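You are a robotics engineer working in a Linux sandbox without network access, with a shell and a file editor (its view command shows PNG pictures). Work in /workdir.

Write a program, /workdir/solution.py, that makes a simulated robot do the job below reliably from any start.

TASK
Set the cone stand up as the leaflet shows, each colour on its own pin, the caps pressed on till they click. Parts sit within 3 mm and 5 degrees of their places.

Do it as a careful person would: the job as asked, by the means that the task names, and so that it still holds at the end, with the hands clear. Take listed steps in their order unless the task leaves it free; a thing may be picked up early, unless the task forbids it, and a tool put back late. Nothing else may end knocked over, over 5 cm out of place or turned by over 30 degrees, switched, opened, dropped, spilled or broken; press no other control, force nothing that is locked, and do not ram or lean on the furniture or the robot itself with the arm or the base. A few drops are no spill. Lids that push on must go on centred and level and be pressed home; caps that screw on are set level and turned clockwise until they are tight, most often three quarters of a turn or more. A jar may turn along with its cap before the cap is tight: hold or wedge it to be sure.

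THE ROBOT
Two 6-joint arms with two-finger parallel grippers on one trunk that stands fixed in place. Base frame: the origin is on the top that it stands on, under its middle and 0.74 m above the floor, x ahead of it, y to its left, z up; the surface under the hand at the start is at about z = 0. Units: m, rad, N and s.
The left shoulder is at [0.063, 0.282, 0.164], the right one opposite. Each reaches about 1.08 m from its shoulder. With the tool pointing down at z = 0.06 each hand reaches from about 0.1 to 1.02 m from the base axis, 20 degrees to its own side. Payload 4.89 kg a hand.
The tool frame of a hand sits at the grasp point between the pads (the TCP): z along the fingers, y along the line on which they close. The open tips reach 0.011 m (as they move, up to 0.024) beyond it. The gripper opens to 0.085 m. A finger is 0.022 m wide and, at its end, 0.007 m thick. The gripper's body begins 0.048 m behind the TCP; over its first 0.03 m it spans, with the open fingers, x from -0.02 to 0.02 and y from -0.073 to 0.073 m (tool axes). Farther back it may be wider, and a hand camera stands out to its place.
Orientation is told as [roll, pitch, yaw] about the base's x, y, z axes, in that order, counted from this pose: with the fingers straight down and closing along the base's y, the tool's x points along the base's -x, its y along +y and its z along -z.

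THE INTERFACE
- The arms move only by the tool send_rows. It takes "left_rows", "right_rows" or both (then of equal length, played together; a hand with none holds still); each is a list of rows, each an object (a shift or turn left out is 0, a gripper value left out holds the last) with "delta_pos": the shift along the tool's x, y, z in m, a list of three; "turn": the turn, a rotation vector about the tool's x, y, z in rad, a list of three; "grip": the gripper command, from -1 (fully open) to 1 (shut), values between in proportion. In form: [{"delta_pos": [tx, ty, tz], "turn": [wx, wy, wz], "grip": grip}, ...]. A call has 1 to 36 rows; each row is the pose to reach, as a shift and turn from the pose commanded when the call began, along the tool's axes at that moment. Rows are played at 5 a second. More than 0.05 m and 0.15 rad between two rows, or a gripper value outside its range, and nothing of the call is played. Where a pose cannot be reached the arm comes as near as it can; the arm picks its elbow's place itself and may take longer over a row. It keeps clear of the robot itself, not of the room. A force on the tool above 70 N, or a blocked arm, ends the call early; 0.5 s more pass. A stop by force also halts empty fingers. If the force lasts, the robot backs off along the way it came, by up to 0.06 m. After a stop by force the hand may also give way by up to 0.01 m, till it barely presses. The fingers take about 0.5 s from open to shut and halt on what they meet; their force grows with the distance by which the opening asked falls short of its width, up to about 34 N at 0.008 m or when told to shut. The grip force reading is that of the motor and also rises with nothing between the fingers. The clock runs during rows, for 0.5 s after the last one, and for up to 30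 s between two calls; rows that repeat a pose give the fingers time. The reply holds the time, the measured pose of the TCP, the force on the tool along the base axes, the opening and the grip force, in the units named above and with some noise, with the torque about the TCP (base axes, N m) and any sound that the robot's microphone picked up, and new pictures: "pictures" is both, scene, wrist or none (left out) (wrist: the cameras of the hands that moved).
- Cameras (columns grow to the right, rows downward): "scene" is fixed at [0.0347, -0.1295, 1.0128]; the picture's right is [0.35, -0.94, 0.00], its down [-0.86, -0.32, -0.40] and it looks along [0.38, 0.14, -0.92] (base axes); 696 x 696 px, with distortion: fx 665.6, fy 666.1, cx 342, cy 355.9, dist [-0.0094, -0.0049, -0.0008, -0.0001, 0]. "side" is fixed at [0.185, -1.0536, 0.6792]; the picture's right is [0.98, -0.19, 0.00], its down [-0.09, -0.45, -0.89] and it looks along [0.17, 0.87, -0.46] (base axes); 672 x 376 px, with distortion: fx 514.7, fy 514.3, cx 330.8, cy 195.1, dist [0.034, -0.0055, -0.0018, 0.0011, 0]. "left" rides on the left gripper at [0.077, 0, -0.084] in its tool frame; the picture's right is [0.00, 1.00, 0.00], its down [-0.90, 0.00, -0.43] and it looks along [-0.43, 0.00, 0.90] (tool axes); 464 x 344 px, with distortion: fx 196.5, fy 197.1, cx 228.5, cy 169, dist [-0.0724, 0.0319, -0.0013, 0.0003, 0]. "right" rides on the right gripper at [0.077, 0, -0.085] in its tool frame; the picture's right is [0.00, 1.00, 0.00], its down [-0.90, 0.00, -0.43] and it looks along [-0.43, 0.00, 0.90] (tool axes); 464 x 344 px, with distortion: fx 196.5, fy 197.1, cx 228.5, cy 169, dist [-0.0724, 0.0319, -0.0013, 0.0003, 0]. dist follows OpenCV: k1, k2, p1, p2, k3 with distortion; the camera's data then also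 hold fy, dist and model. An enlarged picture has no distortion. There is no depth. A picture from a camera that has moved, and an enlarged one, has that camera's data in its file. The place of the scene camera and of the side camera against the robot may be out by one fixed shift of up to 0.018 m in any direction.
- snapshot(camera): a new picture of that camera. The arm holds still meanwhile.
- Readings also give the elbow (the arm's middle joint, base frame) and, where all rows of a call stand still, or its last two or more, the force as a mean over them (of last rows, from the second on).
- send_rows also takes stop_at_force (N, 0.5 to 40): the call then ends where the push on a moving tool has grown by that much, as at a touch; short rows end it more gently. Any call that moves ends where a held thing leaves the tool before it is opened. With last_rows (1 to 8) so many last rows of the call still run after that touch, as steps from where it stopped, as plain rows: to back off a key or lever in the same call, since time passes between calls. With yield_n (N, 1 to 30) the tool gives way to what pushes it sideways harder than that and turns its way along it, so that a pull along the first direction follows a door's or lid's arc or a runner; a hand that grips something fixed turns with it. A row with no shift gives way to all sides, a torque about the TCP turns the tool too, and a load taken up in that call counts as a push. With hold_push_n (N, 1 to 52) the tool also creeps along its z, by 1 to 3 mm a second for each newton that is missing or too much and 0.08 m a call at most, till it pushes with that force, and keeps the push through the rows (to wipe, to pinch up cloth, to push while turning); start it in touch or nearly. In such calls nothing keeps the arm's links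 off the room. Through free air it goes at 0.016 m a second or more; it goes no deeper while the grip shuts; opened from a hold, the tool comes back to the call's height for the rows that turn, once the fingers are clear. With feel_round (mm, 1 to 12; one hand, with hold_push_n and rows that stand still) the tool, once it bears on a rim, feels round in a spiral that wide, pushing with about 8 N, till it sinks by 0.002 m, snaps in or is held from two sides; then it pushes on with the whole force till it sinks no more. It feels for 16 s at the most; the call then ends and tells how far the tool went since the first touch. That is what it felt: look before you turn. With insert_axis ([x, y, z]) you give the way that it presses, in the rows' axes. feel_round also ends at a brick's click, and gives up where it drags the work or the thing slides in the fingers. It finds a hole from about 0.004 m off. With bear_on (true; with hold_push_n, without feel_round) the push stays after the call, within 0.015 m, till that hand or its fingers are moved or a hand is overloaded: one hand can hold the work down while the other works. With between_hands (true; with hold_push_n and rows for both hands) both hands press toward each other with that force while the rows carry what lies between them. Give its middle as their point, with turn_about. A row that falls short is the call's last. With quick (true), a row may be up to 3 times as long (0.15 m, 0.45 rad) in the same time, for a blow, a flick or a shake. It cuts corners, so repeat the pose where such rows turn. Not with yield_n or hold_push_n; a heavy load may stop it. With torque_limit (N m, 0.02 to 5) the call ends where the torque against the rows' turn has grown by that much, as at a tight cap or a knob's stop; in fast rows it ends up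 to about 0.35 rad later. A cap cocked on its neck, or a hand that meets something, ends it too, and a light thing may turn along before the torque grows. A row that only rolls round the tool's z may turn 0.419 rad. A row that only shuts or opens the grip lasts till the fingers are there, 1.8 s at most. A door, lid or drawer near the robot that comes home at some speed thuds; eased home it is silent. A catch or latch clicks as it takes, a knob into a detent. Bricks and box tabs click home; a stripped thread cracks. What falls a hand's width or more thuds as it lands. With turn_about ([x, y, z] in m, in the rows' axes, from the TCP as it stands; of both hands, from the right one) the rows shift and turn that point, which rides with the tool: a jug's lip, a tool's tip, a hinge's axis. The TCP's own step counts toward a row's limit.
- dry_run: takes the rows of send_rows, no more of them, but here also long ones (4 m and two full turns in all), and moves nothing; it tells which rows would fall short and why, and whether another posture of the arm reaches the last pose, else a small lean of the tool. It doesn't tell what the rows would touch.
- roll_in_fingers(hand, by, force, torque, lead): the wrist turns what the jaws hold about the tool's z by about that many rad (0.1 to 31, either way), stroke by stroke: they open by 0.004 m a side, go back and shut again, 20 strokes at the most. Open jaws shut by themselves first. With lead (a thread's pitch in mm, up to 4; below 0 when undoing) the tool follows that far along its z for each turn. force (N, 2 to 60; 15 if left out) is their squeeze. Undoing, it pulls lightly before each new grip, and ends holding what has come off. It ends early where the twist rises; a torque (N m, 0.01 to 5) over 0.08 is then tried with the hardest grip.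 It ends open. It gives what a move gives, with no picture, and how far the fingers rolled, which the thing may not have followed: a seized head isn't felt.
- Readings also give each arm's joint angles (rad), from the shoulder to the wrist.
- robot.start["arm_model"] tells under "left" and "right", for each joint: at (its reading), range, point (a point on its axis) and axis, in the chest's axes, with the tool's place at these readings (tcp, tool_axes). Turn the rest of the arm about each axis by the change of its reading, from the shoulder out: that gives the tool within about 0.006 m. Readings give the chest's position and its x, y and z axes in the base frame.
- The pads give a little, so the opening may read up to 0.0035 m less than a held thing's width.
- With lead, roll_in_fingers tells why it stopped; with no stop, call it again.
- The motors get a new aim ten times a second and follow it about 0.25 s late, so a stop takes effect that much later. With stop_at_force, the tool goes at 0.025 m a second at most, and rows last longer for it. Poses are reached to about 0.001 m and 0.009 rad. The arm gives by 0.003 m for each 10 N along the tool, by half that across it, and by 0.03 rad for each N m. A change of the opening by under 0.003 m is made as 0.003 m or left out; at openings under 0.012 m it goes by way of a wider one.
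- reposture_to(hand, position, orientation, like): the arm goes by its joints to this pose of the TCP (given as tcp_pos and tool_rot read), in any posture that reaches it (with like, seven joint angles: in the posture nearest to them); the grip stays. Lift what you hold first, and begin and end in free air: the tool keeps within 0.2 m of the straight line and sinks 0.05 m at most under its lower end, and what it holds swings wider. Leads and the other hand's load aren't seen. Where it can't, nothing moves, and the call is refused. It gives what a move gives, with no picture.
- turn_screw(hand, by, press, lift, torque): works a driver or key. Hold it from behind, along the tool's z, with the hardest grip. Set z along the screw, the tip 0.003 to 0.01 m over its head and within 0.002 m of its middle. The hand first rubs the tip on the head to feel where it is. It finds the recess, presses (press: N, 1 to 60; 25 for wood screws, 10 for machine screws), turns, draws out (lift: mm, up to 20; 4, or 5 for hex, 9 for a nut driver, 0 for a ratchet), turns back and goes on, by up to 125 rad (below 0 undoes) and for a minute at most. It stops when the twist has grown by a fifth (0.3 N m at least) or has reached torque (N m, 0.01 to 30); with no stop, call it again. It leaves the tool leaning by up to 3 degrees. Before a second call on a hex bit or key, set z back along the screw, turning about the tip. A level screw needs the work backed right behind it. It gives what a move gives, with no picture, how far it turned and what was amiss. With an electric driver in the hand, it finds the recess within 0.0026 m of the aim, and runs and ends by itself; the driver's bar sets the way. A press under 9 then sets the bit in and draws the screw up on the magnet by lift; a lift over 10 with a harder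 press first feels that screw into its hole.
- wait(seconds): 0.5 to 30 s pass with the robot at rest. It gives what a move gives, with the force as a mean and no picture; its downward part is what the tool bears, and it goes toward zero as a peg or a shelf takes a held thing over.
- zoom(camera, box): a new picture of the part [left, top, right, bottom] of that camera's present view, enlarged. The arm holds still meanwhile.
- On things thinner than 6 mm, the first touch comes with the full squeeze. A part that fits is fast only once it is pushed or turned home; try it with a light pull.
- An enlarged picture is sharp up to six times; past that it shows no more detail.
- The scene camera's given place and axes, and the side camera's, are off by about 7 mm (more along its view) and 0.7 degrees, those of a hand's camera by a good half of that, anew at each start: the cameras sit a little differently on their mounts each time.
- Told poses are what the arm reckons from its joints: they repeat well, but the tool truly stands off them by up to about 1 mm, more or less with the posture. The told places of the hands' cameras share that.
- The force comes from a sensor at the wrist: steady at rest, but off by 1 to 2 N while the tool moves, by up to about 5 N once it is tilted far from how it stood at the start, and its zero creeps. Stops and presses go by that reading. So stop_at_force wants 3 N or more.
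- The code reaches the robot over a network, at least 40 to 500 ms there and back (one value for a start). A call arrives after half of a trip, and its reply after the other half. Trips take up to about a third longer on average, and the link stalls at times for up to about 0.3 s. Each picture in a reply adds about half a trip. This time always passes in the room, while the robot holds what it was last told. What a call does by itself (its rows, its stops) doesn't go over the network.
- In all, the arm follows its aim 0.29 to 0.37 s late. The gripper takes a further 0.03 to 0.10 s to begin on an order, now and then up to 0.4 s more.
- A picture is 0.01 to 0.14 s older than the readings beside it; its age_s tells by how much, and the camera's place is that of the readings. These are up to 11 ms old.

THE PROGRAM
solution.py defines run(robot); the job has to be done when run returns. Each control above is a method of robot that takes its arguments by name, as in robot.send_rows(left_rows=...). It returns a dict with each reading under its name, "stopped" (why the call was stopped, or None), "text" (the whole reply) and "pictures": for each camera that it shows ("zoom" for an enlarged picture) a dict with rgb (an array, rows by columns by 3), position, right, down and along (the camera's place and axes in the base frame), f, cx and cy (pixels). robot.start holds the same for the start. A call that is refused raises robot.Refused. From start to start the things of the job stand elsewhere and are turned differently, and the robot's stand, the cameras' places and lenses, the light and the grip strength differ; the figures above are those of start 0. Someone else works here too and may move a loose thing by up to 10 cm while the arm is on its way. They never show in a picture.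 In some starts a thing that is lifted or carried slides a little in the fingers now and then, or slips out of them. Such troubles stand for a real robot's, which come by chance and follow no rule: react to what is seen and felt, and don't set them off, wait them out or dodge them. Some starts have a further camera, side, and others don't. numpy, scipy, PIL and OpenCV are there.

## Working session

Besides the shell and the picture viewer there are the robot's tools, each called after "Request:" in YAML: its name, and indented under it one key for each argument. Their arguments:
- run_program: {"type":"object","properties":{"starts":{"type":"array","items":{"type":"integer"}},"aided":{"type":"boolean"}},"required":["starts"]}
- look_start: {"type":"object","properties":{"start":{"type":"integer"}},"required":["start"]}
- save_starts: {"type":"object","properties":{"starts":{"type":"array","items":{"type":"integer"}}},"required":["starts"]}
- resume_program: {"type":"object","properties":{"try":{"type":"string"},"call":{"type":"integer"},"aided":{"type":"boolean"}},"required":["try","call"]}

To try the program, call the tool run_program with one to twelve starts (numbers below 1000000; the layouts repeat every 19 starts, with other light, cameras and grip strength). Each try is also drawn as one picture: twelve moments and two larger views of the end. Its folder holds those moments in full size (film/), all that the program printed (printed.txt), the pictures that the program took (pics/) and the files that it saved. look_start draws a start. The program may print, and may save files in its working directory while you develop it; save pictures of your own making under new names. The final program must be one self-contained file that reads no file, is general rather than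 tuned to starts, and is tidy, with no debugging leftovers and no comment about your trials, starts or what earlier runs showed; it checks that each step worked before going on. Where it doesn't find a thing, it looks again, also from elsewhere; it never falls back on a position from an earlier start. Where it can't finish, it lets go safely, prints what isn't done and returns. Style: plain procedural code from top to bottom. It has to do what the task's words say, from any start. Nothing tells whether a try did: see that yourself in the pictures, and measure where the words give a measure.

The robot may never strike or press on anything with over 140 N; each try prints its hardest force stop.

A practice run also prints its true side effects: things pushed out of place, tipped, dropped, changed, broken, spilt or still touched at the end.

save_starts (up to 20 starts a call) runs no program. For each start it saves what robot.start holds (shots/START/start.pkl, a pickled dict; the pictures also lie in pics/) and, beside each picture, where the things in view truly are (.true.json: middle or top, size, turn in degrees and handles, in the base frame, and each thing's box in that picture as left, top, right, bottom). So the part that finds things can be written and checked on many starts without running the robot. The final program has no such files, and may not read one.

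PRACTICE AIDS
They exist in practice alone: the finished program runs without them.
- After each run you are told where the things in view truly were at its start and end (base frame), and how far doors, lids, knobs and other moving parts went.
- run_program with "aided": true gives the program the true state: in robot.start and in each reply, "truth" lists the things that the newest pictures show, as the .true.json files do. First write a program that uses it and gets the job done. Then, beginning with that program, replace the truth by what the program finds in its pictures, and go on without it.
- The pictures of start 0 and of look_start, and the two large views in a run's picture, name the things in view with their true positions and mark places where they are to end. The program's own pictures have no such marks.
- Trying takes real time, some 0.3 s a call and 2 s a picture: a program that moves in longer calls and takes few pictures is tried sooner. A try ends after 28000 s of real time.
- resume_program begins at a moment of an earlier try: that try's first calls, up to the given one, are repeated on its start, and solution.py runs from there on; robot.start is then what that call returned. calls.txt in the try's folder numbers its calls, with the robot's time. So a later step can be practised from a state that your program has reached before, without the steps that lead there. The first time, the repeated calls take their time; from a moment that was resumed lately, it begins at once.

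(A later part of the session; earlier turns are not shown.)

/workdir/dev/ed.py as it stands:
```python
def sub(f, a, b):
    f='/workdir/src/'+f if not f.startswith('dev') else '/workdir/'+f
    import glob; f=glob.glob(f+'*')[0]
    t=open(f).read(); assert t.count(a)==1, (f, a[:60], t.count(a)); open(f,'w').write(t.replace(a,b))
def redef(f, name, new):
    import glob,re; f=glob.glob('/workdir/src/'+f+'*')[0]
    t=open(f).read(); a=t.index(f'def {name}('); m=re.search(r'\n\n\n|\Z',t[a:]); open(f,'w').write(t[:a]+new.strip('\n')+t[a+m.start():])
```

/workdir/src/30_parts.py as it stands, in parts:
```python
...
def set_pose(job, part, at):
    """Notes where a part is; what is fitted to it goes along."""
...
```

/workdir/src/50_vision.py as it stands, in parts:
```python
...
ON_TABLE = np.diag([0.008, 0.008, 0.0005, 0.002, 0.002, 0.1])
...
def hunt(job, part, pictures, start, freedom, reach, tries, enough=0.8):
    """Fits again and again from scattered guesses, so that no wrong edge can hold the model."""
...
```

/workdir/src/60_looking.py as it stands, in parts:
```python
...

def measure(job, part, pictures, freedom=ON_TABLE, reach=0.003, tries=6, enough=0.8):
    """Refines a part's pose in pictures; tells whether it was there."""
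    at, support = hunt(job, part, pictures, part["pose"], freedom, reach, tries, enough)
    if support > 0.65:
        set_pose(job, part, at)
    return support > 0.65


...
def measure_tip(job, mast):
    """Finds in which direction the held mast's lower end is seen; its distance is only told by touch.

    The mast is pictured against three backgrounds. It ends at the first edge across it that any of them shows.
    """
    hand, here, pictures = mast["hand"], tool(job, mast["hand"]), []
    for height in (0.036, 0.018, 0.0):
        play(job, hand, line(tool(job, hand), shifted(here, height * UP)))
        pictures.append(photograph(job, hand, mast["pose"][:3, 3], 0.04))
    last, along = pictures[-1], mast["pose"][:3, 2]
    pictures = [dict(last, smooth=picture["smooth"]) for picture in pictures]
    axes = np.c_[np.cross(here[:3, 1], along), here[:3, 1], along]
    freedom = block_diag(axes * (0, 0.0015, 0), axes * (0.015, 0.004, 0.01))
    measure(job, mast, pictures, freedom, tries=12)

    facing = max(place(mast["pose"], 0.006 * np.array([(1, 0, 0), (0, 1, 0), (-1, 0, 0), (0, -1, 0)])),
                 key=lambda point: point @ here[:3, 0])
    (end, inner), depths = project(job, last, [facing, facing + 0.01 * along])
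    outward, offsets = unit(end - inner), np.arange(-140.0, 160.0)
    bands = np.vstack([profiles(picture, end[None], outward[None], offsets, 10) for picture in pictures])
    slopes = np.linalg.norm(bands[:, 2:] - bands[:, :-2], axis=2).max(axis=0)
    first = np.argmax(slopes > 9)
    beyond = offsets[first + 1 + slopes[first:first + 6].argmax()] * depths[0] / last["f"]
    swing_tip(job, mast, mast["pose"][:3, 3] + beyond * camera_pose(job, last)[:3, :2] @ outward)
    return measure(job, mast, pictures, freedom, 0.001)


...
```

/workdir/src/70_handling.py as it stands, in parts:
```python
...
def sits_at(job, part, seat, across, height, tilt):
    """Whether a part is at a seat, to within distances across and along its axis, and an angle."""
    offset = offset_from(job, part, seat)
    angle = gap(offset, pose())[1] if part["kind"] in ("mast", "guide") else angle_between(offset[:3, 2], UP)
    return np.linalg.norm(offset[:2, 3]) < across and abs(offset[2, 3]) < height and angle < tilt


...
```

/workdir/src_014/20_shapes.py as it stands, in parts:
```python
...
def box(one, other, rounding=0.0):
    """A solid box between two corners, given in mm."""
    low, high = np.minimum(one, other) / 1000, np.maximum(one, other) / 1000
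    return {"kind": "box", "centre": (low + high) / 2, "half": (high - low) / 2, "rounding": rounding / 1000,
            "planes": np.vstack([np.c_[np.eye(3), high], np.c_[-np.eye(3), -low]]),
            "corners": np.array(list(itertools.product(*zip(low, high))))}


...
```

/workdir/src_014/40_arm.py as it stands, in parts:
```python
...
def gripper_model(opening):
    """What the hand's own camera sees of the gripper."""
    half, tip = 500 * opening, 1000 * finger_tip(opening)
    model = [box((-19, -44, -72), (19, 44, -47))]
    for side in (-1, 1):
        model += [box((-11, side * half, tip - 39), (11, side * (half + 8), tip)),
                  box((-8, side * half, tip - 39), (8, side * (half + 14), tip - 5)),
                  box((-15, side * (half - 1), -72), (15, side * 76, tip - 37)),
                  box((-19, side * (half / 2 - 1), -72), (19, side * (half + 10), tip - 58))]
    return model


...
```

```bash
cd /workdir && cat src/70_* src/80_*; cat dev/build.py dev/drop.py dev/wrapper.py
```

```text
# ---------------------------------------------------------------- taking and fitting parts

def back_out(job, hand, part, top, reason):
    """Gives up a pick; the part is to be looked for anew."""
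    glide(job, hand, pose((*tool(job, hand)[:2, 3], top), tool(job, hand)[:3, :3]))
    if part["pose"] is not None:
        lose(part)
    raise Setback(reason)


def drag(job, part):
    """Pulls a part that the fingers cannot get round into the open, pressing on it with their tips."""
    for _, hand, run in drag_plans(job, part)[:8]:
        set_opening(job, hand, 0)
        if go_to(job, hand, run):
            break
    else:
        raise Setback(f"no hand can get at the {name_of(part)}")
    feel_down(job, hand, 0.1, 0.005, 5)
    if feel_down(job, hand, tool(job, hand)[2, 3] - run[-1, 2, 3] + 0.012, 0.001, 4):
        here = tool(job, hand)
        way = line(here, shifted(here, run[-1, :3, 3] - run[-3, :3, 3]), 0.003)
        play(job, hand, [here] * 4 + way, hold_push_n=5, insert_axis=(-here[2, :3]).tolist())
    lose(part)
    rise(job, hand, 0.12)


def pick(job, part, seat):
    """Takes a part from where it lies."""
    for plan in pick_plans(job, part, seat)[:8]:
        set_opening(job, plan["hand"], plan["width"] + 0.02)
        if go_to(job, plan["hand"], plan["run"]):
            break
    else:
        return drag(job, part)
    hand, width, top = plan["hand"], plan["width"], plan["run"][0, 2, 3]
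    if refresh(job, [photograph(job, hand)]):
        raise Setback("something has been moved")
    part["pose"] = part["pose"] @ plan["turn"]
    grasp = inverse(part["pose"]) @ plan["run"][-1]
    for height, reach in ((0.045, 0.006), (0.0, 0.003)):
        if not measure(job, part, [portrait(job, hand, part, 0.02)], ON_TABLE, reach, 12):
            back_out(job, hand, part, top, f"the {name_of(part)} is not where it was")
        target = shifted(part["pose"] @ grasp, height * UP)
        settle(job, hand, pose((*target[:2, 3], tool(job, hand)[2, 3]), target[:3, :3]), tolerance=0.001)
        if feel_down(job, hand, tool(job, hand)[2, 3] - target[2, 3], 0.005, 6):
            back_out(job, hand, part, top, f"the fingers met something on their way to the {name_of(part)}")
    set_opening(job, hand, 0)
    if abs(opening_of(job, hand) - width) > 0.006:
        set_opening(job, hand, width + 0.02)
        back_out(job, hand, part, top, f"the fingers missed the {name_of(part)}")
    part.update(hand=hand, width=opening_of(job, hand), grip=inverse(tool(job, hand)) @ part["pose"],
                direct=plan["direct"], bound_for=seat)
    job["base_confirmed"] = False
    rise(job, hand, top - tool(job, hand)[2, 3])


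def align(job, part, goal, height):
    """Holds a part at a height over its goal."""
    settle(job, part["hand"], goal @ pose(height * UP) @ inverse(part["grip"]), part["grip"][:3, 3], 0.0002)


def height_over(part, goal):
    return place(inverse(goal), part["pose"][:3, 3])[2]


def lower(job, part, goal, height, step, force):
    """Lowers a held part to a height over its goal; tells whether it met that force on the way."""
    return feel_down(job, part["hand"], height_over(part, goal) - height, step, force)


def let_go(job, part, room):
    hand = part["hand"]
    set_opening(job, hand, part["width"] + room)
    part["hand"] = None


def withdraw(job, hand, height):
    """Takes the open hand off a part: upward, or backward where the hand lies flat or has the part above it."""
    if height and tool(job, hand)[2, 2] < -0.3:
        rise(job, hand, height)
    else:
        glide(job, hand, tool(job, hand) @ pose((0, 0, -0.05)))


def set_down(job, part):
    """Puts a held part on a free spot of the table, the way that it is best taken up again."""
    def outlook(option):
        plans = pick_plans(job, dict(part, pose=option[1], hand=None), part["bound_for"])
        return option[0] + (plans[0]["cost"] if plans else 50)

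    hand = part["hand"]
    for _, goal, run in sorted(table_options(job, part, hand, part["grip"], part["width"])[:20], key=outlook)[:6]:
        if go_to(job, hand, run):
            break
    else:
        raise Setback(f"there is no place to set the {name_of(part)} down")
    if not feel_down(job, hand, 0.06, 0.003, 4):
        feel_down(job, hand, 0.028, 0.0008, 4)
    let_go(job, part, 0.016)
    lose(part)
    rise(job, hand, 0.08)


def check_base(job, hand, close_ups=()):
    """Measures the base with a hand's camera; failing that, a free hand looks for it, once for each grip."""
    base, before = job["base"], job["base"]["pose"]
    freedom = np.diag([0.003, 0.003, 0.001, 0.002, 0.002, 0.02])
    if not measure(job, base, [portrait(job, hand, base), *close_ups], freedom, tries=12) and not job["base_confirmed"]:
        relocate_base(job)
        job["base_confirmed"] = gap(before, base["pose"])[0] < 0.003
        raise Setback("the base had to be looked for")


def measure_seat(job, part, seat):
    """Measures the pin, socket or mast that a held part hangs over, and gives the part's place on it."""
    hand, here = part["hand"], tool(job, part["hand"])
    mouth = place(seat_pose(job, seat), TRAVELS[part["kind"]] * UP)
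    if part["kind"] != "guide":
        check_base(job, hand, [photograph(job, hand, mouth, 0.03)])
        return seat_pose(job, seat)
    pictures = []
    for side in (-0.03, 0.03):
        glide(job, hand, here @ pose((0, side, 0)))
        pictures.append(photograph(job, hand, mouth, 0.025))
    glide(job, hand, here)
    mast = next(other for other in job["parts"] if other["kind"] == "mast")
    if not measure(job, mast, pictures, np.diag([0.002, 0.002, 0.001, 0.005, 0.005, 0.02]), tries=12, enough=0.88):
        relocate_base(job)
        lose(mast)
        raise Setback("the mast is not where it was")
    top = place(mast["pose"], (0, 0, 0.25))
    return flat_pose(*top[:2], heading(mast["pose"][:3, 0]), top[2] - TRAVELS["guide"])


def thread(job, part, goal):
    """Feeds a held part onto its pin or into its socket, trying beside the aim where it meets the rim."""
    hand, mouth = part["hand"], TRAVELS[part["kind"]]
    inside = mouth - (0.018 if part["kind"] == "mast" else 0.003)
    sideways = unit(tool(job, hand)[:3, 1] * (1, 1, 0))
    for along, across in ((0, 0), (0, 0), (1, 0), (-1, 0), (0, 0.8), (0, -0.8), (2, 0), (-2, 0)):
        aim = shifted(goal, (along * np.cross(sideways, UP) + across * sideways) / 1000)
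        measure_load(job, part)
        for height, step in ((mouth + 0.004, 0.0015), (inside - 0.003, 0.0007)):
            align(job, part, aim, height_over(part, goal))
            if lower(job, part, goal, height, step, 5):
                break
        if height_over(part, goal) < inside:
            return
        if part["kind"] == "mast":
            sight = part["pose"][:3, 3] - eye_of(job, hand)
            swing_tip(job, part, part["pose"][:3, 3] + sight * (mouth - height_over(part, goal)) / sight[2])
        rise(job, hand, max(0.004, mouth + 0.008 - height_over(part, goal)))
    rise(job, hand, HOVER)
    part["direct"] = False
    raise Setback(f"the {name_of(part)} does not go in")


def clicked(job):
    return any("snap" in sound or "click" in sound for sound in job["sounds"])


def review(job, hand, part):
    """Looks at where a part that was let go has come to rest."""
    if not measure(job, part, [portrait(job, hand, part)], np.diag([0.001, 0.001, 0.003, 0.015, 0.015, 0.03]), tries=12):
        lose(part)


def insert(job, part, seat):
    """Brings a held part over its seat, lowers it home and lets go."""
    hand, kind = part["hand"], part["kind"]
    for _, symmetry, run in seat_options(job, part, hand, part["grip"], part["width"], seat)[:4]:
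        if go_to(job, hand, run):
            break
    else:
        part["direct"] = False
        raise Setback(f"the {name_of(part)} cannot be brought to its place in this grip")
    before = part["grip"]
    measure_load(job, part)
    if gap(before, part["grip"])[0] > 0.006 or gap(before, part["grip"])[1] > 0.08:
        raise Setback(f"the {name_of(part)} has slid in the fingers")
    if kind == "mast":
        check_base(job, hand)
    align(job, part, seat_pose(job, seat) @ symmetry, TRAVELS[kind] + HOVER)
    goal = measure_seat(job, part, seat) @ symmetry
    thread(job, part, goal)
    job["sounds"].clear()
    if not lower(job, part, goal, 0.006, 0.003, 8):
        lower(job, part, goal, -0.009, 0.0008, 30 if kind == "cap" else 5)
    part["pressed"] = clicked(job)
    let_go(job, part, 0.012)
    part["pose"] = seat_pose(job, seat)
    withdraw(job, hand, 0 if kind == "mast" else TRAVELS[kind] + HOVER)
    review(job, hand, part)
    check_base(job, hand)


def press(job, part, seat):
    """Pushes a cap that sits on its pin home with the tips of shut fingers."""
    top = place(seat_pose(job, seat), (0, 0, 2 * MIDDLES["cap"][2] + finger_tip(0)))
    runs = np.array([column(pose(top + 0.006 * UP, tool_rotation(yaw)), 0.045) for yaw in TWELVE_WAYS])
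    ways = [(cost, hand, run) for hand in HANDS if not load_of(job, hand)
            for cost, run in zip(prospects(job, hand, runs, hand_spheres(0), [part]), runs)]
    for cost, hand, run in sorted(ways, key=lambda way: way[0])[:4]:
        set_opening(job, hand, 0)
        if cost < BLOCKED and go_to(job, hand, run):
            break
    else:
        raise Setback("no hand can get at the cap to press it")
    review(job, hand, part)
    if part["pose"] is not None:
        settle(job, hand, pose((*middle_of(part)[:2], top[2] + 0.015), run[0, :3, :3]))
        part["pressed"] = feel_down(job, hand, 0.032, 0.0008, 38)
        rise(job, hand, 0.06)
        review(job, hand, part)


def offset_from(job, part, seat):
    """A part's pose in a seat's frame, in the turn of the part that comes closest."""
    offsets = inverse(seat_pose(job, seat)) @ part["pose"] @ np.array(symmetries(part["kind"]))
    return max(offsets, key=np.trace)


def sits_at(job, part, seat, across, height, tilt):
    """Whether a part is at a seat, to within distances across and along its axis, and an angle."""
    offset = offset_from(job, part, seat)
    angle = gap(offset, pose())[1] if part["kind"] in ("mast", "guide") else angle_between(offset[:3, 2], UP)
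    return np.linalg.norm(offset[:2, 3]) < across and abs(offset[2, 3]) < height and angle < tilt


def is_home(job, part, seat):
    """Whether a part sits at its seat as closely as the job asks; a cap has to be pressed on too."""
    if part["kind"] == "cap":
        return part["pressed"] and sits_at(job, part, seat, 0.003, 0.0025, 0.15)
    return sits_at(job, part, seat, 0.0028, 0.0028, 0.08)


def advance(job, seat):
    """Takes one step toward filling a seat, chosen from what is known by now."""
    loose = [part for part in job["parts"][2:] if not part["seat"]]
    fitting = [part for part in loose if (part["kind"], part["colour"]) == (seat["kind"], seat["colour"])]
    found = [part for part in fitting if part["pose"] is not None]
    missing = [part for part in loose if part["pose"] is None and not part["sought"]]
    if missing or not found:
        part = (missing or fitting)[0]
        return relocate(job, part, [seat_pose(job, seat)] * (part["kind"] == seat["kind"]))
    part = min(found, key=lambda part: (not part["hand"], not sits_at(job, part, seat, 0.02, 0.15, 0.5),
                                        part["pose"][2, 2] > 0.9))
    held = next((other for other in loose if other["hand"]), None)
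    if part is not held and is_home(job, part, seat):
        part.update(pose=seat_pose(job, seat) @ offset_from(job, part, seat), seat=seat)
    elif part is held and part["direct"]:
        measure_load(job, part)
        insert(job, part, seat)
    elif held:
        set_down(job, held)
    elif part["kind"] == "cap" and sits_at(job, part, seat, 0.003, 0.009, 0.2):
        press(job, part, seat)
    else:
        pick(job, part, seat)


# ---------------------------------------------------------------- the job

MOST_STEPS = 30


def leaflet_steps():
    """The seats to be filled, in the leaflet's order."""
    seats = [("holder", "black", pin) for pin in PINS]
    seats += [("cone", colour, pin) for colour, pin in zip(CONE_ORDER, PINS)]
    seats += [("cap", "orange", pin) for pin in PINS]
    seats += [("mast", "pale", SOCKET), ("guide", "pale", SOCKET)]
    return [{"kind": kind, "colour": colour, "spot": np.array(spot) / 1000, "steps": 0}
            for kind, colour, spot in seats]


def new_job(robot, seats):
    parts = [new_part("base", "pale"), new_part("leaflet", "pale")]
    parts += [new_part(seat["kind"], seat["colour"]) for seat in sorted(seats, key=lambda seat: seat["kind"] != "cone")]
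    return {"robot": robot, "state": robot.start, "parts": parts, "base": parts[0], "base_confirmed": False,
            "lenses": robot.start["pictures"], "camera_fix": {hand: pose() for hand in HANDS},
            "wood": {hand: USUAL_WOOD for hand in HANDS}, "random": np.random.default_rng(0), "sounds": [],
            "feet": {hand: np.array(robot.start["arm_model"][hand]["point"][0]) for hand in HANDS},
            "trail": {hand: [] for hand in HANDS}, "walls": np.array([0.9, 0.8]), "clutter": cKDTree([-9 * UP])}


def stand_clear(job):
    """Sets down what is still held and takes both hands away."""
    for hand in HANDS:
        try:
            if load_of(job, hand):
                set_down(job, load_of(job, hand))
            park(job, hand)
        except Setback as setback:
            print(setback)


def open_seats(job, seats):
    return [seat for seat in seats if not any(part["seat"] is seat for part in job["parts"])]


def assemble(job, seats):
    """Fills the seats in their order; a step that goes wrong is followed by one that makes up for it."""
    told = None
    while open_seats(job, seats):
        seat = open_seats(job, seats)[0]
        if seat["steps"] >= MOST_STEPS:
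            raise Setback(f"the {name_of(seat)} could not be fitted")
        try:
            advance(job, seat)
        except Setback as setback:
            if str(setback) != told:
                told = str(setback)
                print(f"{told}; trying again")
        seat["steps"] += 1


def run(robot):
    seats = leaflet_steps()
    job = new_job(robot, seats)
    try:
        survey(job)
        assemble(job, seats)
    except Setback as setback:
        print(f"Stopping: {setback}")
    stand_clear(job)
    undone = [name_of(seat) for seat in open_seats(job, seats)]
    print("Not done: " + ", ".join(undone) if undone else "The cone stand is set up.")
import glob,sys
text=''.join(open(f).read() for f in sorted(glob.glob('/workdir/src/*.py')))
if 'final' not in sys.argv: text+=open('/workdir/dev/wrapper.py').read()
for a in sys.argv[1:]:
    if a.startswith('only='): text=text.replace('#EXTRA',f'_open1 = open_seats\ndef open_seats(job, seats):\n    return [s for s in _open1(job, seats) if s["kind"] in {a[5:].split(",")!r}]\n#EXTRA')
    if a.endswith('.py'): text=text.replace('#EXTRA',open(a).read()+'\n#EXTRA')
compile(text,'solution.py','exec')
open('/workdir/solution.py','w').write(text); print(len(text.splitlines()),'lines')
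# practice only: lets go of every part once on its way, to exercise the recovery
DROP_SHARE = 0.7
_DROP = {"left": None, "done": [], "rng": None}
_play2, _pick2 = play, pick
def pick(job, part, seat):
    if _DROP["rng"] is None:
        _DROP["rng"] = np.random.default_rng(int(job["lenses"]["left"]["f"] * 1e4))
    if not any(seat is s for s in _DROP["done"]) and _DROP["rng"].random() < DROP_SHARE:
        _DROP["left"] = int(_DROP["rng"].integers(3, 24))
    _DROP["done"].append(seat)
    _pick2(job, part, seat)
def play(job, hand, tools, **options):
    part = load_of(job, hand)
    if part and not options and _DROP["left"] is not None:
        if _DROP["left"] < len(tools):
            n = _DROP["left"]; _DROP["left"] = None
            if n > 20: _play2(job, hand, tools[:n - 10]); tools = tools[n - 10:]; n = 10
            rows = rows_to(job, hand, list(tools[:n + 2]))
            rows[hand + "_rows"][n]["grip"] = 1 - 2 * (part["width"] + 0.006) / FULLY_OPEN
            send(job, **rows); _log("DROPPED", name_of(part), middle_of(part) * 1e3)
            send(job, **{hand + "_rows": [{}] * 5})
            lose(part); raise Setback("test drop")
        _DROP["left"] -= len(tools)
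    if options and part: _DROP["left"] = None
    return _play2(job, hand, tools, **options)


# ================================================================ DEV ONLY
import pickle as _pickle, time as _time, traceback as _tb, sys as _sys
np.set_printoptions(precision=1, suppress=True, linewidth=200)
_LOG = open("dev.log", "w"); _SHOTS = []; _JOB = {}; _T0 = _time.time()
def _log(*a):
    j = _JOB.get("job"); print(f"[{_JOB.get('n',0)}|{j['state']['clock'] if j else 0:.0f}]", *a, file=_LOG, flush=True)
def _d(a, b, part=None):
    p = MIDDLES[part["kind"]] * 0 if part else np.zeros(3)
    return f"{(place(b,p)-place(a,p))*1e3}mm {turn_vector(b[:3,:3]@a[:3,:3].T)*1e3}mrad"
def _draw(job, part, pic, at, text):
    im = np.ascontiguousarray(pic["rgb"].clip(0, 255).astype(np.uint8))
    for u in visible_edges(job, pic, part, at)[1]: cv2.circle(im, (int(u[0] * 8), int(u[1] * 8)), 6, (0, 255, 0), -1, cv2.LINE_AA, 3)
    cv2.putText(im, f"{len(_SHOTS)} {text}", (4, 16), 0, 0.5, (255, 0, 255), 1, cv2.LINE_AA)
    _SHOTS.append(cv2.imencode(".jpg", im[:, :, ::-1], [1, 88])[1])
def _slim(job):
    j = {k: v for k, v in job.items() if k not in ("robot", "lenses", "state")}
    j["state"] = {k: v for k, v in job["state"].items() if k != "pictures"}
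    j["lenses"] = {h: {k: (v if k != "rgb" else v[:, :, :0]) for k, v in job["lenses"][h].items()} for h in HANDS}
    return j
def _pack(pics):
    return [{k: (v if k != "rgb" else ((p["smooth"] / 22) ** 2 - 10).clip(0, 255).astype(np.uint8) if p is not pics[-1] and v is pics[-1]["rgb"] else v.astype(np.uint8)) for k, v in p.items() if k not in ("smooth", "colours", "robot", "free")} for p in pics]
_CASES = []
def _case(name, job, part, pics, *a):
    import zlib
    _CASES.append((name, len(_SHOTS), zlib.compress(_pickle.dumps((_slim(job), part, _pack(pics), a)), 1)))
class _Robot:
    def __init__(s, r): s._r = r; s.start = r.start; s.Refused = r.Refused
    def __getattr__(s, name):
        def call(**kw):
            _JOB["n"] = _JOB.get("n", 0) + 1
            r = getattr(s._r, name)(**kw)
            if name == "dry_run":
                if "fall short" in r["text"]: _log("DRY", r["text"][:150].replace("\n", " | "))
            else:
                h = "left" if "left_rows" in kw else "right"
                if r.get("heard") or (r.get("stopped") and "as much as was asked" not in r["stopped"]):
                    _log("  reply", str(r.get("stopped"))[:90], r.get("heard"), r.get(h + "_force"), r.get(h + "_tcp_pos"), r.get(h + "_gripper_width"))
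            if r.get("truth"): _JOB["truth"] = r["truth"]
            return r
        return call
def _wrap(name, before=None, after=None):
    if name not in globals(): return
    f = globals()[name]
    def g(*a, **k):
        m = before(*a, **k) if before else None
        try: r = f(*a, **k)
        except Setback as e:
            if not getattr(e, "seen", 0): _log("SETBACK in", name, e); e.seen = 1
            raise
        if after: after(m, r, *a, **k)
        return r
    globals()[name] = g
_fit0 = fit
def fit(job, part, pictures, start, *a, **k):
    r = _fit0(job, part, pictures, start, *a, **k); _JOB["fit"] = r; _JOB["fits"] = _JOB.get("fits", 0) + 1; return r
def _h0(job, part, pics, start, *a, **k):
    if _JOB.get("quiet"): return
    _JOB["fits"] = 0; _case("hunt", job, part, pics, start, *a)
def _h1(m, r, job, part, pics, start, *a, **k):
    if _JOB.get("quiet"): return
    ax = tool(job, part["hand"])[:3, :3] if part["hand"] else np.eye(3)
    rel = (inverse(job['base']['pose']) @ r[0])
    _log(f"  m#{len(_SHOTS)}", part["kind"] + "*" * bool(part["hand"]), f"{r[1]:.2f}/{_JOB['fits']}", ax.T @ (r[0][:3, 3] - start[:3, 3]) * 1e3, (ax.T @ turn_vector(r[0][:3, :3] @ start[:3, :3].T) * 1e3).round().astype(int),
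         f"B{rel[:3, 3] * 1e3}" if not part["hand"] and rel[2, 3] > 0.012 and abs(rel[0, 3]) < 0.13 and abs(rel[1, 3]) < 0.07 else "")
    for p in pics: _draw(job, part, p, r[0], f"{name_of(part)} {r[1]:.2f}")
_wrap("hunt", _h0, _h1)
def _quiet(name):
    f = globals()[name]
    def g(*a, **k):
        _JOB["quiet"] = _JOB.get("quiet", 0) + 1
        try: return f(*a, **k)
        finally: _JOB["quiet"] -= 1
    globals()[name] = g
_quiet("search"); _quiet("calibrate")
def _s1(m, r, job, part, pics, *a, **k):
    if r is None or len(pics) < 8: _log(f"  search #{len(_SHOTS)}", name_of(part), None if r is None else f"{middle_of(part, r) * 1e3} up {r[2,2]:.2f}")
    if len(pics) < 8:
        for p in pics: _draw(job, part, p, r if r is not None else pose((0, 0, -9)), "search " + name_of(part))
_wrap("search", lambda job, part, pics, *a, **k: _case("search", job, part, pics, a, k) if len(pics) < 8 else None, _s1)
_wrap("calibrate", None, lambda m, r, job, pics: _log("calib", len(pics), f"sup {_JOB['fit'][1]:.2f}", *[_d(pose(), job["camera_fix"][h]) for h in HANDS], job["base"]["pose"][:3, 3] * 1e3))
_wrap("advance", lambda job, seat: seat["steps"] or _log("FILL", seat["kind"], seat["colour"], seat["spot"] * 1e3, f"real {_time.time() - _T0:.0f}s"))
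_wrap("pick_plans", None, lambda m, r, job, part, *a: any(part is p for p in job["parts"]) and _log("  plans", middle_of(part) * 1e3, [f"{p['cost']:.2f} {p['hand']} {np.degrees(angle_between(p['run'][0][:3, 2], -UP)):.0f} {p['direct']}" for p in r[:1]]))
_wrap("go_to", None, lambda m, r, job, hand, tools: r or _log("  NO WAY", hand, tools[0][:3, 3] * 1e3))
_wrap("travel", None, lambda m, r, job, hand, goal, *a: r or _log("  no route", hand, goal[:3, 3] * 1e3))
def _f1(m, r, job, hand, depth, step, force, *a):
    p = load_of(job, hand)
    if p and depth > 0: _log(f"  down {depth*1e3:.1f} stop={r} F={job['state'][hand + '_force']} B{(inverse(job['base']['pose']) @ p['pose'])[:3, 3] * 1e3}")
_wrap("feel_down", None, _f1)
for _n in ("pick", "insert", "set_down", "measure_load", "relocate", "survey", "glide", "play"): _wrap(_n)
_wrap("new_job", None, lambda m, r, *a: _JOB.update(job=r))
_wrap("swing_tip", lambda job, part, tip: _log("  swing", (tip - part["pose"][:3, 3]) * 1e3))
_wrap("drag_plans", None, lambda m, r, job, part: _log("  DRAG", name_of(part), middle_of(part) * 1e3, [f"{c:.1f} {h} lean {np.degrees(angle_between(run[0][:3, 2], -UP)):.0f} {(run[-1, :3, 3] - run[-3, :3, 3]) * 1e3}" for c, h, run in r[:1]]))
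_wrap("press", lambda job, part, seat: _log("  PRESS"))
_wrap("lose", lambda part: _log("  LOSE", name_of(part), middle_of(part) * 1e3))
_wrap("set_down", lambda job, part: _log("  SET DOWN", name_of(part)))
#EXTRA
_run0 = run
def run(robot):
    try: _run0(_Robot(robot))
    except Exception:
        _log(_tb.format_exc()); print(_tb.format_exc()[-600:])
    finally:
        _log("END", f"real {_time.time() - _T0:.0f}s")
        _pickle.dump({"shots": _SHOTS, "cases": _CASES, "job": _slim(_JOB["job"])}, open("log.pkl", "wb"))
```

```bash
cd /workdir && cat dev/v_grip.py && cat > /tmp/e1.py <<'EOF'
exec(open('/workdir/dev/ed.py').read())
sub('60', '''def measure(job, part, pictures, freedom=ON_TABLE, reach=0.003, tries=6, enough=0.8):
    """Refines a part's pose in pictures; tells whether it was there."""
    at, support = hunt(job, part, pictures, part["pose"], freedom, reach, tries, enough)
    if support > 0.65:
        set_pose(job, part, at)
    return support > 0.65
''', '''def measure(job, part, pictures, freedom=ON_TABLE, reach=0.003, tries=6, enough=0.8, least=0.65):
    """Refines a part's pose in pictures; tells whether at least some share of its edges was there."""
    at, support = hunt(job, part, pictures, part["pose"], freedom, reach, tries, enough)
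    if support > least:
        set_pose(job, part, at)
    return support > least
''')
sub('60','measure(job, mast, pictures, freedom, tries=12)','measure(job, mast, pictures, freedom, tries=12, least=0.4)')
sub('60','return measure(job, mast, pictures, freedom, 0.001)','return measure(job, mast, pictures, freedom, 0.001, least=0.4)')
sub('70','return sits_at(job, part, seat, 0.0028, 0.0028, 0.08)','return sits_at(job, part, seat, 0.004, 0.005, 0.08)')
sub('70','np.diag([0.001, 0.001, 0.003, 0.015, 0.015, 0.03])','np.diag([0.001, 0.001, 0.002, 0.015, 0.015, 0.03])')
sub('40','model = [box((-19, -44, -72), (19, 44, -47))]','model = [box((-19, -44, -72), (19, 44, -57))]')
EOF
python3 /tmp/e1.py && python3 dev/build.py && OMP_NUM_THREADS=1 python3 dev/v_grip.py 018_start63:162 018_start63:160 018_start63:145
```

```text
exec(open('/workdir/dev/cases.py').read())
ims=[]
for arg in sys.argv[1:]:
    run,n=arg.split(':'); job,part,pics,a=case(run,int(n)); p=pics[0]
    im=np.ascontiguousarray((255*(p['rgb']/255)**0.55).astype(np.uint8))
    op=2*p['screens'][0][0][1]['corners'][:,1].__abs__().min()
    m=silhouette(job,p,gripper_model(op),p['screens'][0][1]).astype(np.uint8)
    cv2.drawContours(im,cv2.findContours(m,cv2.RETR_LIST,cv2.CHAIN_APPROX_NONE)[0],-1,(0,255,0),1); ims.append(im)
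sheet(ims,3,'/workdir/view/a.png',(464,348))
2054 lines
```

View /workdir/view/a.png

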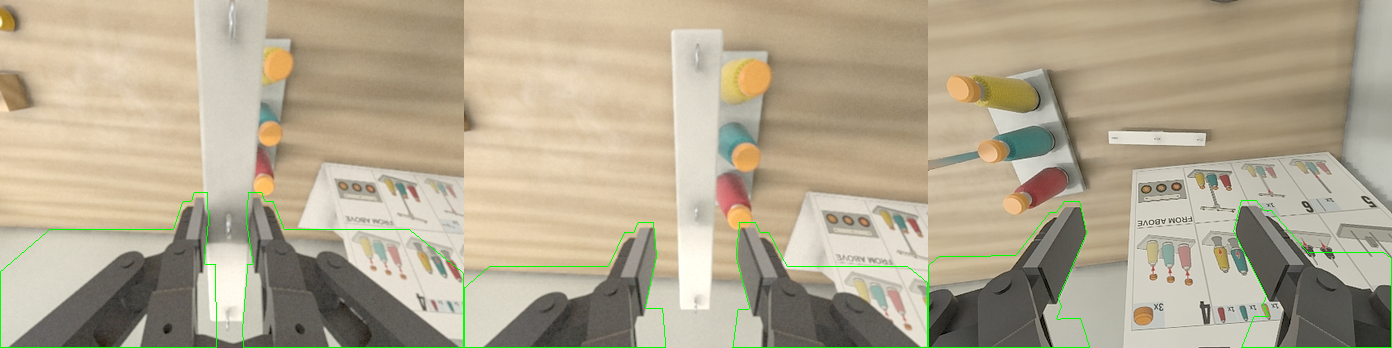

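```bash
cd /workdir && python3 dev/build.py dev/drop.py
```

```text
2080 lines
```

Request:
run_program:
  starts: [64,65,66,67,68,69]

```text
start 64: the program ran to its end; ended at 2545 s after 1254 calls; force stops 0; side effects: none; picture: runs/019_start64/film.png
truly, at the start (base frame, m): stand base middle [0.4, -0.046, 0.073], turned -104.0 degrees; cone holder middle [0.237, 0.25, 0.021], turned 102.0 degrees; red thread cone middle [0.452, -0.33, 0.057], turned -8.0 degrees; cone holder middle [0.39, 0.259, 0.021], turned 152.0 degrees; teal thread cone middle [0.119, -0.221, 0.057], turned 96.0 degrees; cone holder middle [0.141, -0.016, 0.021], turned -80.0 degrees; yellow thread cone middle [0.489, -0.238, 0.057], turned 168.0 degrees; square mast middle [0.246, -0.029, 0.006], turned 61.0 degrees; thread guide middle [0.478, 0.215, 0.022], turned -90.0 degrees; cone cap middle [0.45, -0.419, 0.007], turned 20.0 degrees; cone cap middle [0.609, -0.101, 0.007], turned 180.0 degrees; cone cap middle [0.267, -0.259, 0.007], turned 69.0 degrees; leaflet middle [0.613, 0.319, 0.133], turned -89.0 degrees; press spindle middle [0.398, -0.55, 0.069], turned -90.0 degrees; punch die middle [0.288, -0.505, 0.015], turned -90.0 degrees
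truly, at the end (base frame, m): stand base middle [0.4, -0.046, 0.073], turned -104.0 degrees; cone holder middle [0.383, -0.042, 0.039], turned 150.0 degrees; red thread cone middle [0.404, 0.038, 0.079], turned -30.0 degrees; cone holder middle [0.402, 0.038, 0.039], turned -142.0 degrees; teal thread cone middle [0.382, -0.043, 0.079], turned -179.0 degrees; cone holder middle [0.363, -0.121, 0.039], turned -111.0 degrees; yellow thread cone middle [0.363, -0.119, 0.079], turned 127.0 degrees; square mast middle [0.443, -0.057, 0.143], turned -106.0 degrees; thread guide middle [0.443, -0.056, 0.265], turned 74.0 degrees; cone cap middle [0.403, 0.038, 0.142], turned -32.0 degrees; cone cap middle [0.383, -0.042, 0.142], turned 158.0 degrees; cone cap middle [0.363, -0.121, 0.142], turned 55.0 degrees; press spindle middle [0.398, -0.55, 0.069], turned -90.0 degrees
test drop; trying again
the left arm was held up; trying again
test drop; trying again
the base had to be looked for; trying again
The cone stand is set up.

start 65: the program ran to its end; ended at 7708 s after 3811 calls; force stops 0; side effects: cone cap0 on the floor; picture: runs/019_start65/film.png
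truly, at the start (base frame, m): stand base middle [0.353, 0.01, 0.073], turned -90.0 degrees; cone holder middle [0.474, 0.041, 0.021], turned 156.0 degrees; red thread cone middle [0.126, -0.051, 0.057], turned 112.0 degrees; cone holder middle [0.178, 0.264, 0.021], turned -63.0 degrees; teal thread cone middle [0.366, -0.337, 0.057], turned 12.0 degrees; cone holder middle [0.301, 0.26, 0.021], turned -104.0 degrees; yellow thread cone middle [0.324, -0.216, 0.057], turned -47.0 degrees; square mast middle [0.216, 0.082, 0.006], turned 68.0 degrees; thread guide middle [0.398, 0.292, 0.022], turned 65.0 degrees; cone cap middle [0.238, -0.14, 0.007], turned -140.0 degrees; cone cap middle [0.476, -0.126, 0.007], turned 7.0 degrees; cone cap middle [0.121, 0.154, 0.007], turned -172.0 degrees; leaflet middle [0.585, 0.31, 0.133], turned -90.0 degrees; press spindle middle [0.348, -0.5, 0.069], turned -90.0 degrees
truly, at the end (base frame, m): stand base middle [0.353, 0.01, 0.073], turned -90.0 degrees; cone holder middle [0.335, 0.01, 0.039], turned 23.0 degrees; red thread cone middle [0.335, 0.091, 0.079], turned -179.0 degrees; cone holder middle [0.335, -0.072, 0.039], turned -75.0 degrees; teal thread cone middle [0.335, 0.01, 0.079], turned 20.0 degrees; cone holder middle [0.335, 0.093, 0.039], turned -100.0 degrees; yellow thread cone middle [0.335, -0.07, 0.079], turned -87.0 degrees; square mast middle [0.174, 0.08, 0.006], turned -11.0 degrees; thread guide middle [0.398, 0.292, 0.022], turned 65.0 degrees; cone cap middle [-2.018, -0.019, -0.724], turned 171.0 degrees; cone cap middle [0.335, 0.092, 0.142], turned -6.0 degrees; cone cap middle [-0.07, 0.194, 0.007], turned -67.0 degrees; leaflet middle [0.585, 0.31, 0.133], turned -90.0 degrees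; press spindle middle [0.348, -0.5, 0.069], turned -90.0 degrees
test drop; trying again
the holder slipped out of the left hand; trying again
test drop; trying again
the teal cone is not where it was; trying again
the fingers missed the teal cone; trying again
the teal cone is not where it was; trying again
the fingers missed the teal cone; trying again
the teal cone has slid in the fingers; trying again
the base had to be looked for; trying again
test drop; trying again
the cap slipped out of the right hand; trying again
the cap is not to be seen; trying again
test drop; trying again
the cap is not to be seen; trying again
Stopping: the cap could not be fitted
Not done: cap, cap, mast, guide

start 66: the program ran to its end; ended at 1295 s after 716 calls; force stops 0; side effects: none; picture: runs/019_start66/film.png
truly, at the start (base frame, m): stand base middle [0.365, 0.07, 0.073], turned -83.0 degrees; cone holder middle [0.367, 0.289, 0.021], turned 150.0 degrees; red thread cone middle [0.165, -0.149, 0.057], turned 58.0 degrees; cone holder middle [0.337, 0.446, 0.021], turned 177.0 degrees; teal thread cone middle [0.188, 0.163, 0.057], turned -79.0 degrees; cone holder middle [0.543, 0.056, 0.021], turned -179.0 degrees; yellow thread cone middle [0.494, -0.15, 0.057], turned 137.0 degrees; square mast middle [0.259, 0.088, 0.006], turned 57.0 degrees; thread guide middle [0.459, 0.372, 0.022], turned -103.0 degrees; cone cap middle [0.271, -0.22, 0.007], turned -174.0 degrees; cone cap middle [0.075, -0.176, 0.007], turned 113.0 degrees; cone cap middle [0.447, -0.227, 0.007], turned 159.0 degrees; leaflet middle [0.614, 0.354, 0.133], turned -91.0 degrees; press spindle middle [0.398, -0.45, 0.069], turned -90.0 degrees
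truly, at the end (base frame, m): stand base middle [0.365, 0.07, 0.073], turned -83.0 degrees; cone holder middle [0.338, 0.15, 0.039], turned -102.0 degrees; red thread cone middle [0.337, 0.149, 0.079], turned 59.0 degrees; cone holder middle [0.347, 0.068, 0.039], turned -124.0 degrees; teal thread cone middle [0.348, 0.069, 0.079], turned -77.0 degrees; cone holder middle [0.357, -0.013, 0.039], turned -142.0 degrees; yellow thread cone middle [0.357, -0.012, 0.079], turned 99.0 degrees; square mast middle [0.259, 0.088, 0.006], turned 57.0 degrees; thread guide middle [0.459, 0.372, 0.022], turned -103.0 degrees; cone cap middle [0.271, -0.22, 0.007], turned -174.0 degrees; cone cap middle [0.075, -0.176, 0.007], turned 113.0 degrees; cone cap middle [0.38, 0.084, 0.033], turned -62.0 degrees; press spindle middle [0.398, -0.45, 0.069], turned -90.0 degrees; leaflet middle [0.614, 0.354, 0.133], turned -91.0 degrees; punch die middle [0.288, -0.405, 0.015], turned -90.0 degrees; press frame middle [0.408, -0.61, 0.073], turned -90.0 degrees
test drop; trying again
the fingers met something on their way to the holder; trying again
test drop; trying again
the red cone slipped out of the right hand; trying again
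test drop; trying again
the base had to be looked for; trying again
test drop; trying again
no hand can get at the cap; trying again
Stopping: the cap could not be fitted
Not done: cap, cap, cap, mast, guide

start 67: the program ran to its end; ended at 181 s after 102 calls; force stops 0; side effects: none; picture: runs/019_start67/film.png
truly, at the start (base frame, m): stand base middle [0.351, -0.05, 0.073], turned -86.0 degrees; cone holder middle [0.095, -0.045, 0.021], turned 92.0 degrees; red thread cone middle [0.301, -0.385, 0.057], turned -71.0 degrees; cone holder middle [0.316, 0.319, 0.021], turned 101.0 degrees; teal thread cone middle [0.204, -0.204, 0.057], turned -103.0 degrees; cone holder middle [0.508, -0.013, 0.021], turned 90.0 degrees; yellow thread cone middle [0.604, -0.106, 0.057], turned -16.0 degrees; square mast middle [0.178, 0.074, 0.006], turned 71.0 degrees; thread guide middle [0.41, 0.257, 0.022], turned 109.0 degrees; cone cap middle [0.432, -0.226, 0.007], turned 65.0 degrees; cone cap middle [0.404, -0.315, 0.007], turned 6.0 degrees; cone cap middle [0.095, -0.299, 0.007], turned -36.0 degrees; leaflet middle [0.585, 0.26, 0.133], turned -90.0 degrees
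truly, at the end (base frame, m): stand base middle [0.351, -0.05, 0.073], turned -86.0 degrees; cone holder middle [0.041, -0.072, 0.02], turned 101.0 degrees; red thread cone middle [0.301, -0.385, 0.057], turned -71.0 degrees; cone holder middle [0.316, 0.319, 0.021], turned 101.0 degrees; teal thread cone middle [0.204, -0.204, 0.057], turned -103.0 degrees; cone holder middle [0.508, -0.013, 0.021], turned 90.0 degrees; yellow thread cone middle [0.604, -0.106, 0.057], turned -16.0 degrees; square mast middle [0.179, 0.074, 0.006], turned -145.0 degrees; thread guide middle [0.41, 0.257, 0.022], turned 109.0 degrees; cone cap middle [0.432, -0.226, 0.007], turned 65.0 degrees; cone cap middle [0.404, -0.315, 0.007], turned 6.0 degrees; cone cap middle [0.095, -0.299, 0.007], turned -36.0 degrees; leaflet middle [0.585, 0.26, 0.133], turned -90.0 degrees
test drop; trying again
no hand can get at the holder; trying again
Stopping: the holder could not be fitted
Not done: holder, holder, holder, red cone, teal cone, yellow cone, cap, cap, cap, mast, guide

start 68: the program ran to its end; ended at 959 s after 608 calls; force stops 0; side effects: none; picture: runs/019_start68/film.png
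truly, at the start (base frame, m): stand base middle [0.349, -0.078, 0.073], turned -91.0 degrees; cone holder middle [0.164, 0.24, 0.021], turned -16.0 degrees; red thread cone middle [0.214, -0.428, 0.057], turned -27.0 degrees; cone holder middle [0.351, 0.251, 0.021], turned -59.0 degrees; teal thread cone middle [0.309, -0.323, 0.057], turned 13.0 degrees; cone holder middle [0.347, 0.169, 0.021], turned -103.0 degrees; yellow thread cone middle [0.161, -0.054, 0.057], turned 166.0 degrees; square mast middle [0.242, -0.001, 0.006], turned 51.0 degrees; thread guide middle [0.458, 0.179, 0.022], turned -89.0 degrees; cone cap middle [0.097, -0.207, 0.007], turned 125.0 degrees; cone cap middle [0.416, -0.35, 0.007], turned 65.0 degrees; cone cap middle [0.171, -0.16, 0.007], turned 78.0 degrees; leaflet middle [0.609, 0.291, 0.133], turned -89.0 degrees; press spindle middle [0.398, -0.55, 0.069], turned -90.0 degrees; press frame middle [0.408, -0.71, 0.073], turned -90.0 degrees
truly, at the end (base frame, m): stand base middle [0.349, -0.078, 0.073], turned -91.0 degrees; cone holder middle [0.328, -0.16, 0.039], turned 36.0 degrees; red thread cone middle [0.332, 0.004, 0.079], turned -142.0 degrees; cone holder middle [0.33, -0.077, 0.039], turned -34.0 degrees; teal thread cone middle [0.331, -0.076, 0.079], turned 95.0 degrees; cone holder middle [0.333, 0.004, 0.039], turned -149.0 degrees; yellow thread cone middle [0.328, -0.16, 0.079], turned 167.0 degrees; square mast middle [0.242, -0.001, 0.006], turned 51.0 degrees; thread guide middle [0.458, 0.179, 0.022], turned -89.0 degrees; cone cap middle [0.097, -0.207, 0.007], turned 125.0 degrees; cone cap middle [0.367, -0.093, 0.033], turned 72.0 degrees; cone cap middle [0.171, -0.16, 0.007], turned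 78.0 degrees; press spindle middle [0.398, -0.55, 0.069], turned -90.0 degrees; leaflet middle [0.609, 0.291, 0.133], turned -89.0 degrees
test drop; trying again
the holder slipped out of the right hand; trying again
test drop; trying again
no hand can get at the cap; trying again
Stopping: the cap could not be fitted
Not done: cap, cap, cap, mast, guide

start 69: the program ran to its end; ended at 2135 s after 1180 calls; force stops 1, the hardest at 70 N; side effects: none; picture: runs/019_start69/film.png
truly, at the start (base frame, m): stand base middle [0.333, 0.025, 0.073], turned -74.0 degrees; cone holder middle [0.111, 0.185, 0.021], turned -23.0 degrees; red thread cone middle [0.144, -0.241, 0.057], turned -178.0 degrees; cone holder middle [0.196, 0.216, 0.021], turned 89.0 degrees; teal thread cone middle [0.494, -0.075, 0.057], turned -58.0 degrees; cone holder middle [0.23, 0.335, 0.021], turned 22.0 degrees; yellow thread cone middle [0.465, -0.261, 0.057], turned 89.0 degrees; square mast middle [0.198, 0.045, 0.006], turned 56.0 degrees; thread guide middle [0.408, 0.302, 0.022], turned 63.0 degrees; cone cap middle [0.139, 0.067, 0.007], turned -61.0 degrees; cone cap middle [0.374, -0.162, 0.007], turned 93.0 degrees; cone cap middle [0.104, -0.022, 0.007], turned -82.0 degrees; leaflet middle [0.585, 0.31, 0.133], turned -90.0 degrees
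truly, at the end (base frame, m): stand base middle [0.333, 0.025, 0.073], turned -74.0 degrees; cone holder middle [0.294, 0.099, 0.039], turned -3.0 degrees; red thread cone middle [0.294, 0.098, 0.079], turned -139.0 degrees; cone holder middle [0.338, -0.059, 0.039], turned -59.0 degrees; teal thread cone middle [0.317, 0.02, 0.079], turned 46.0 degrees; cone holder middle [0.316, 0.02, 0.039], turned -124.0 degrees; yellow thread cone middle [0.338, -0.059, 0.079], turned 63.0 degrees; square mast middle [0.376, 0.037, 0.143], turned -74.0 degrees; thread guide middle [0.376, 0.037, 0.265], turned 109.0 degrees; cone cap middle [0.293, 0.099, 0.142], turned -40.0 degrees; cone cap middle [0.338, -0.059, 0.142], turned -138.0 degrees; cone cap middle [0.316, 0.02, 0.142], turned -123.0 degrees; leaflet middle [0.585, 0.31, 0.133], turned -90.0 degrees; press spindle middle [0.348, -0.5, 0.069], turned -90.0 degrees
test drop; trying again
the guide is not where it was; trying again
the guide has slid in the fingers; trying again
the guide cannot be brought to its place in this grip; trying again
the base had to be looked for; trying again
The cone stand is set up.
```

```bash
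cd /workdir && for d in runs/0*; do [ -f $d/dev.log ] && grep -B1 -A1 "slipped out" $d/dev.log | grep -v "^--" | grep -E "reply|LOSE" | sed "s|^|$(basename $d) |" | cut -c1-220; done | head -120
```

```text
010_start4 [394|742]   reply send_rows stopped in row 9 (left hand): the held thing left the tool; the commanded pose is now the measured one {'heard': 'thud', 'stopped in row 9 (left hand)': 'the held thing left the too
010_start4 [399|753]   reply zoom None {'0.96 times; it has an f, cx and cy of its own': ''} None None None
011_start4 [152|267]   LOSE guide [406.2 235.8 357. ]
012_start39 [201|273]   LOSE holder [479.6   1.9 120.3]
014_start53 [525|732]   LOSE mast [249.2  94.2 103. ]
014_start56 [184|257]   LOSE holder [341.  352.7 293.2]
014_start56 [306|446]   LOSE teal cone [183.9 186.8 150. ]
014_start56 [581|813]   LOSE mast [251.1 102.4 209.3]
014_start56 [614|864]   LOSE mast [254.2  97.9 106.3]
018_start58 [220|369]   LOSE red cone [ 551.6 -123.8  150.8]
018_start62 [77|128]   LOSE holder [341.9 119.9 121.1]
018_start62 [390|598]   LOSE cap [ 449.5 -230.9  105.3]
018_start62 [768|1204]   LOSE guide [474.4 138.9 115.5]
019_start65 [134|231]   LOSE holder [334.1  92.2 147.1]
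019_start65 [879|1758]   LOSE cap [121.  153.4 106.6]
019_start66 [449|815]   LOSE red cone [ 166.1 -149.3  149. ]
019_start68 [162|251]   LOSE holder [379.3 140.5 217.2]
```

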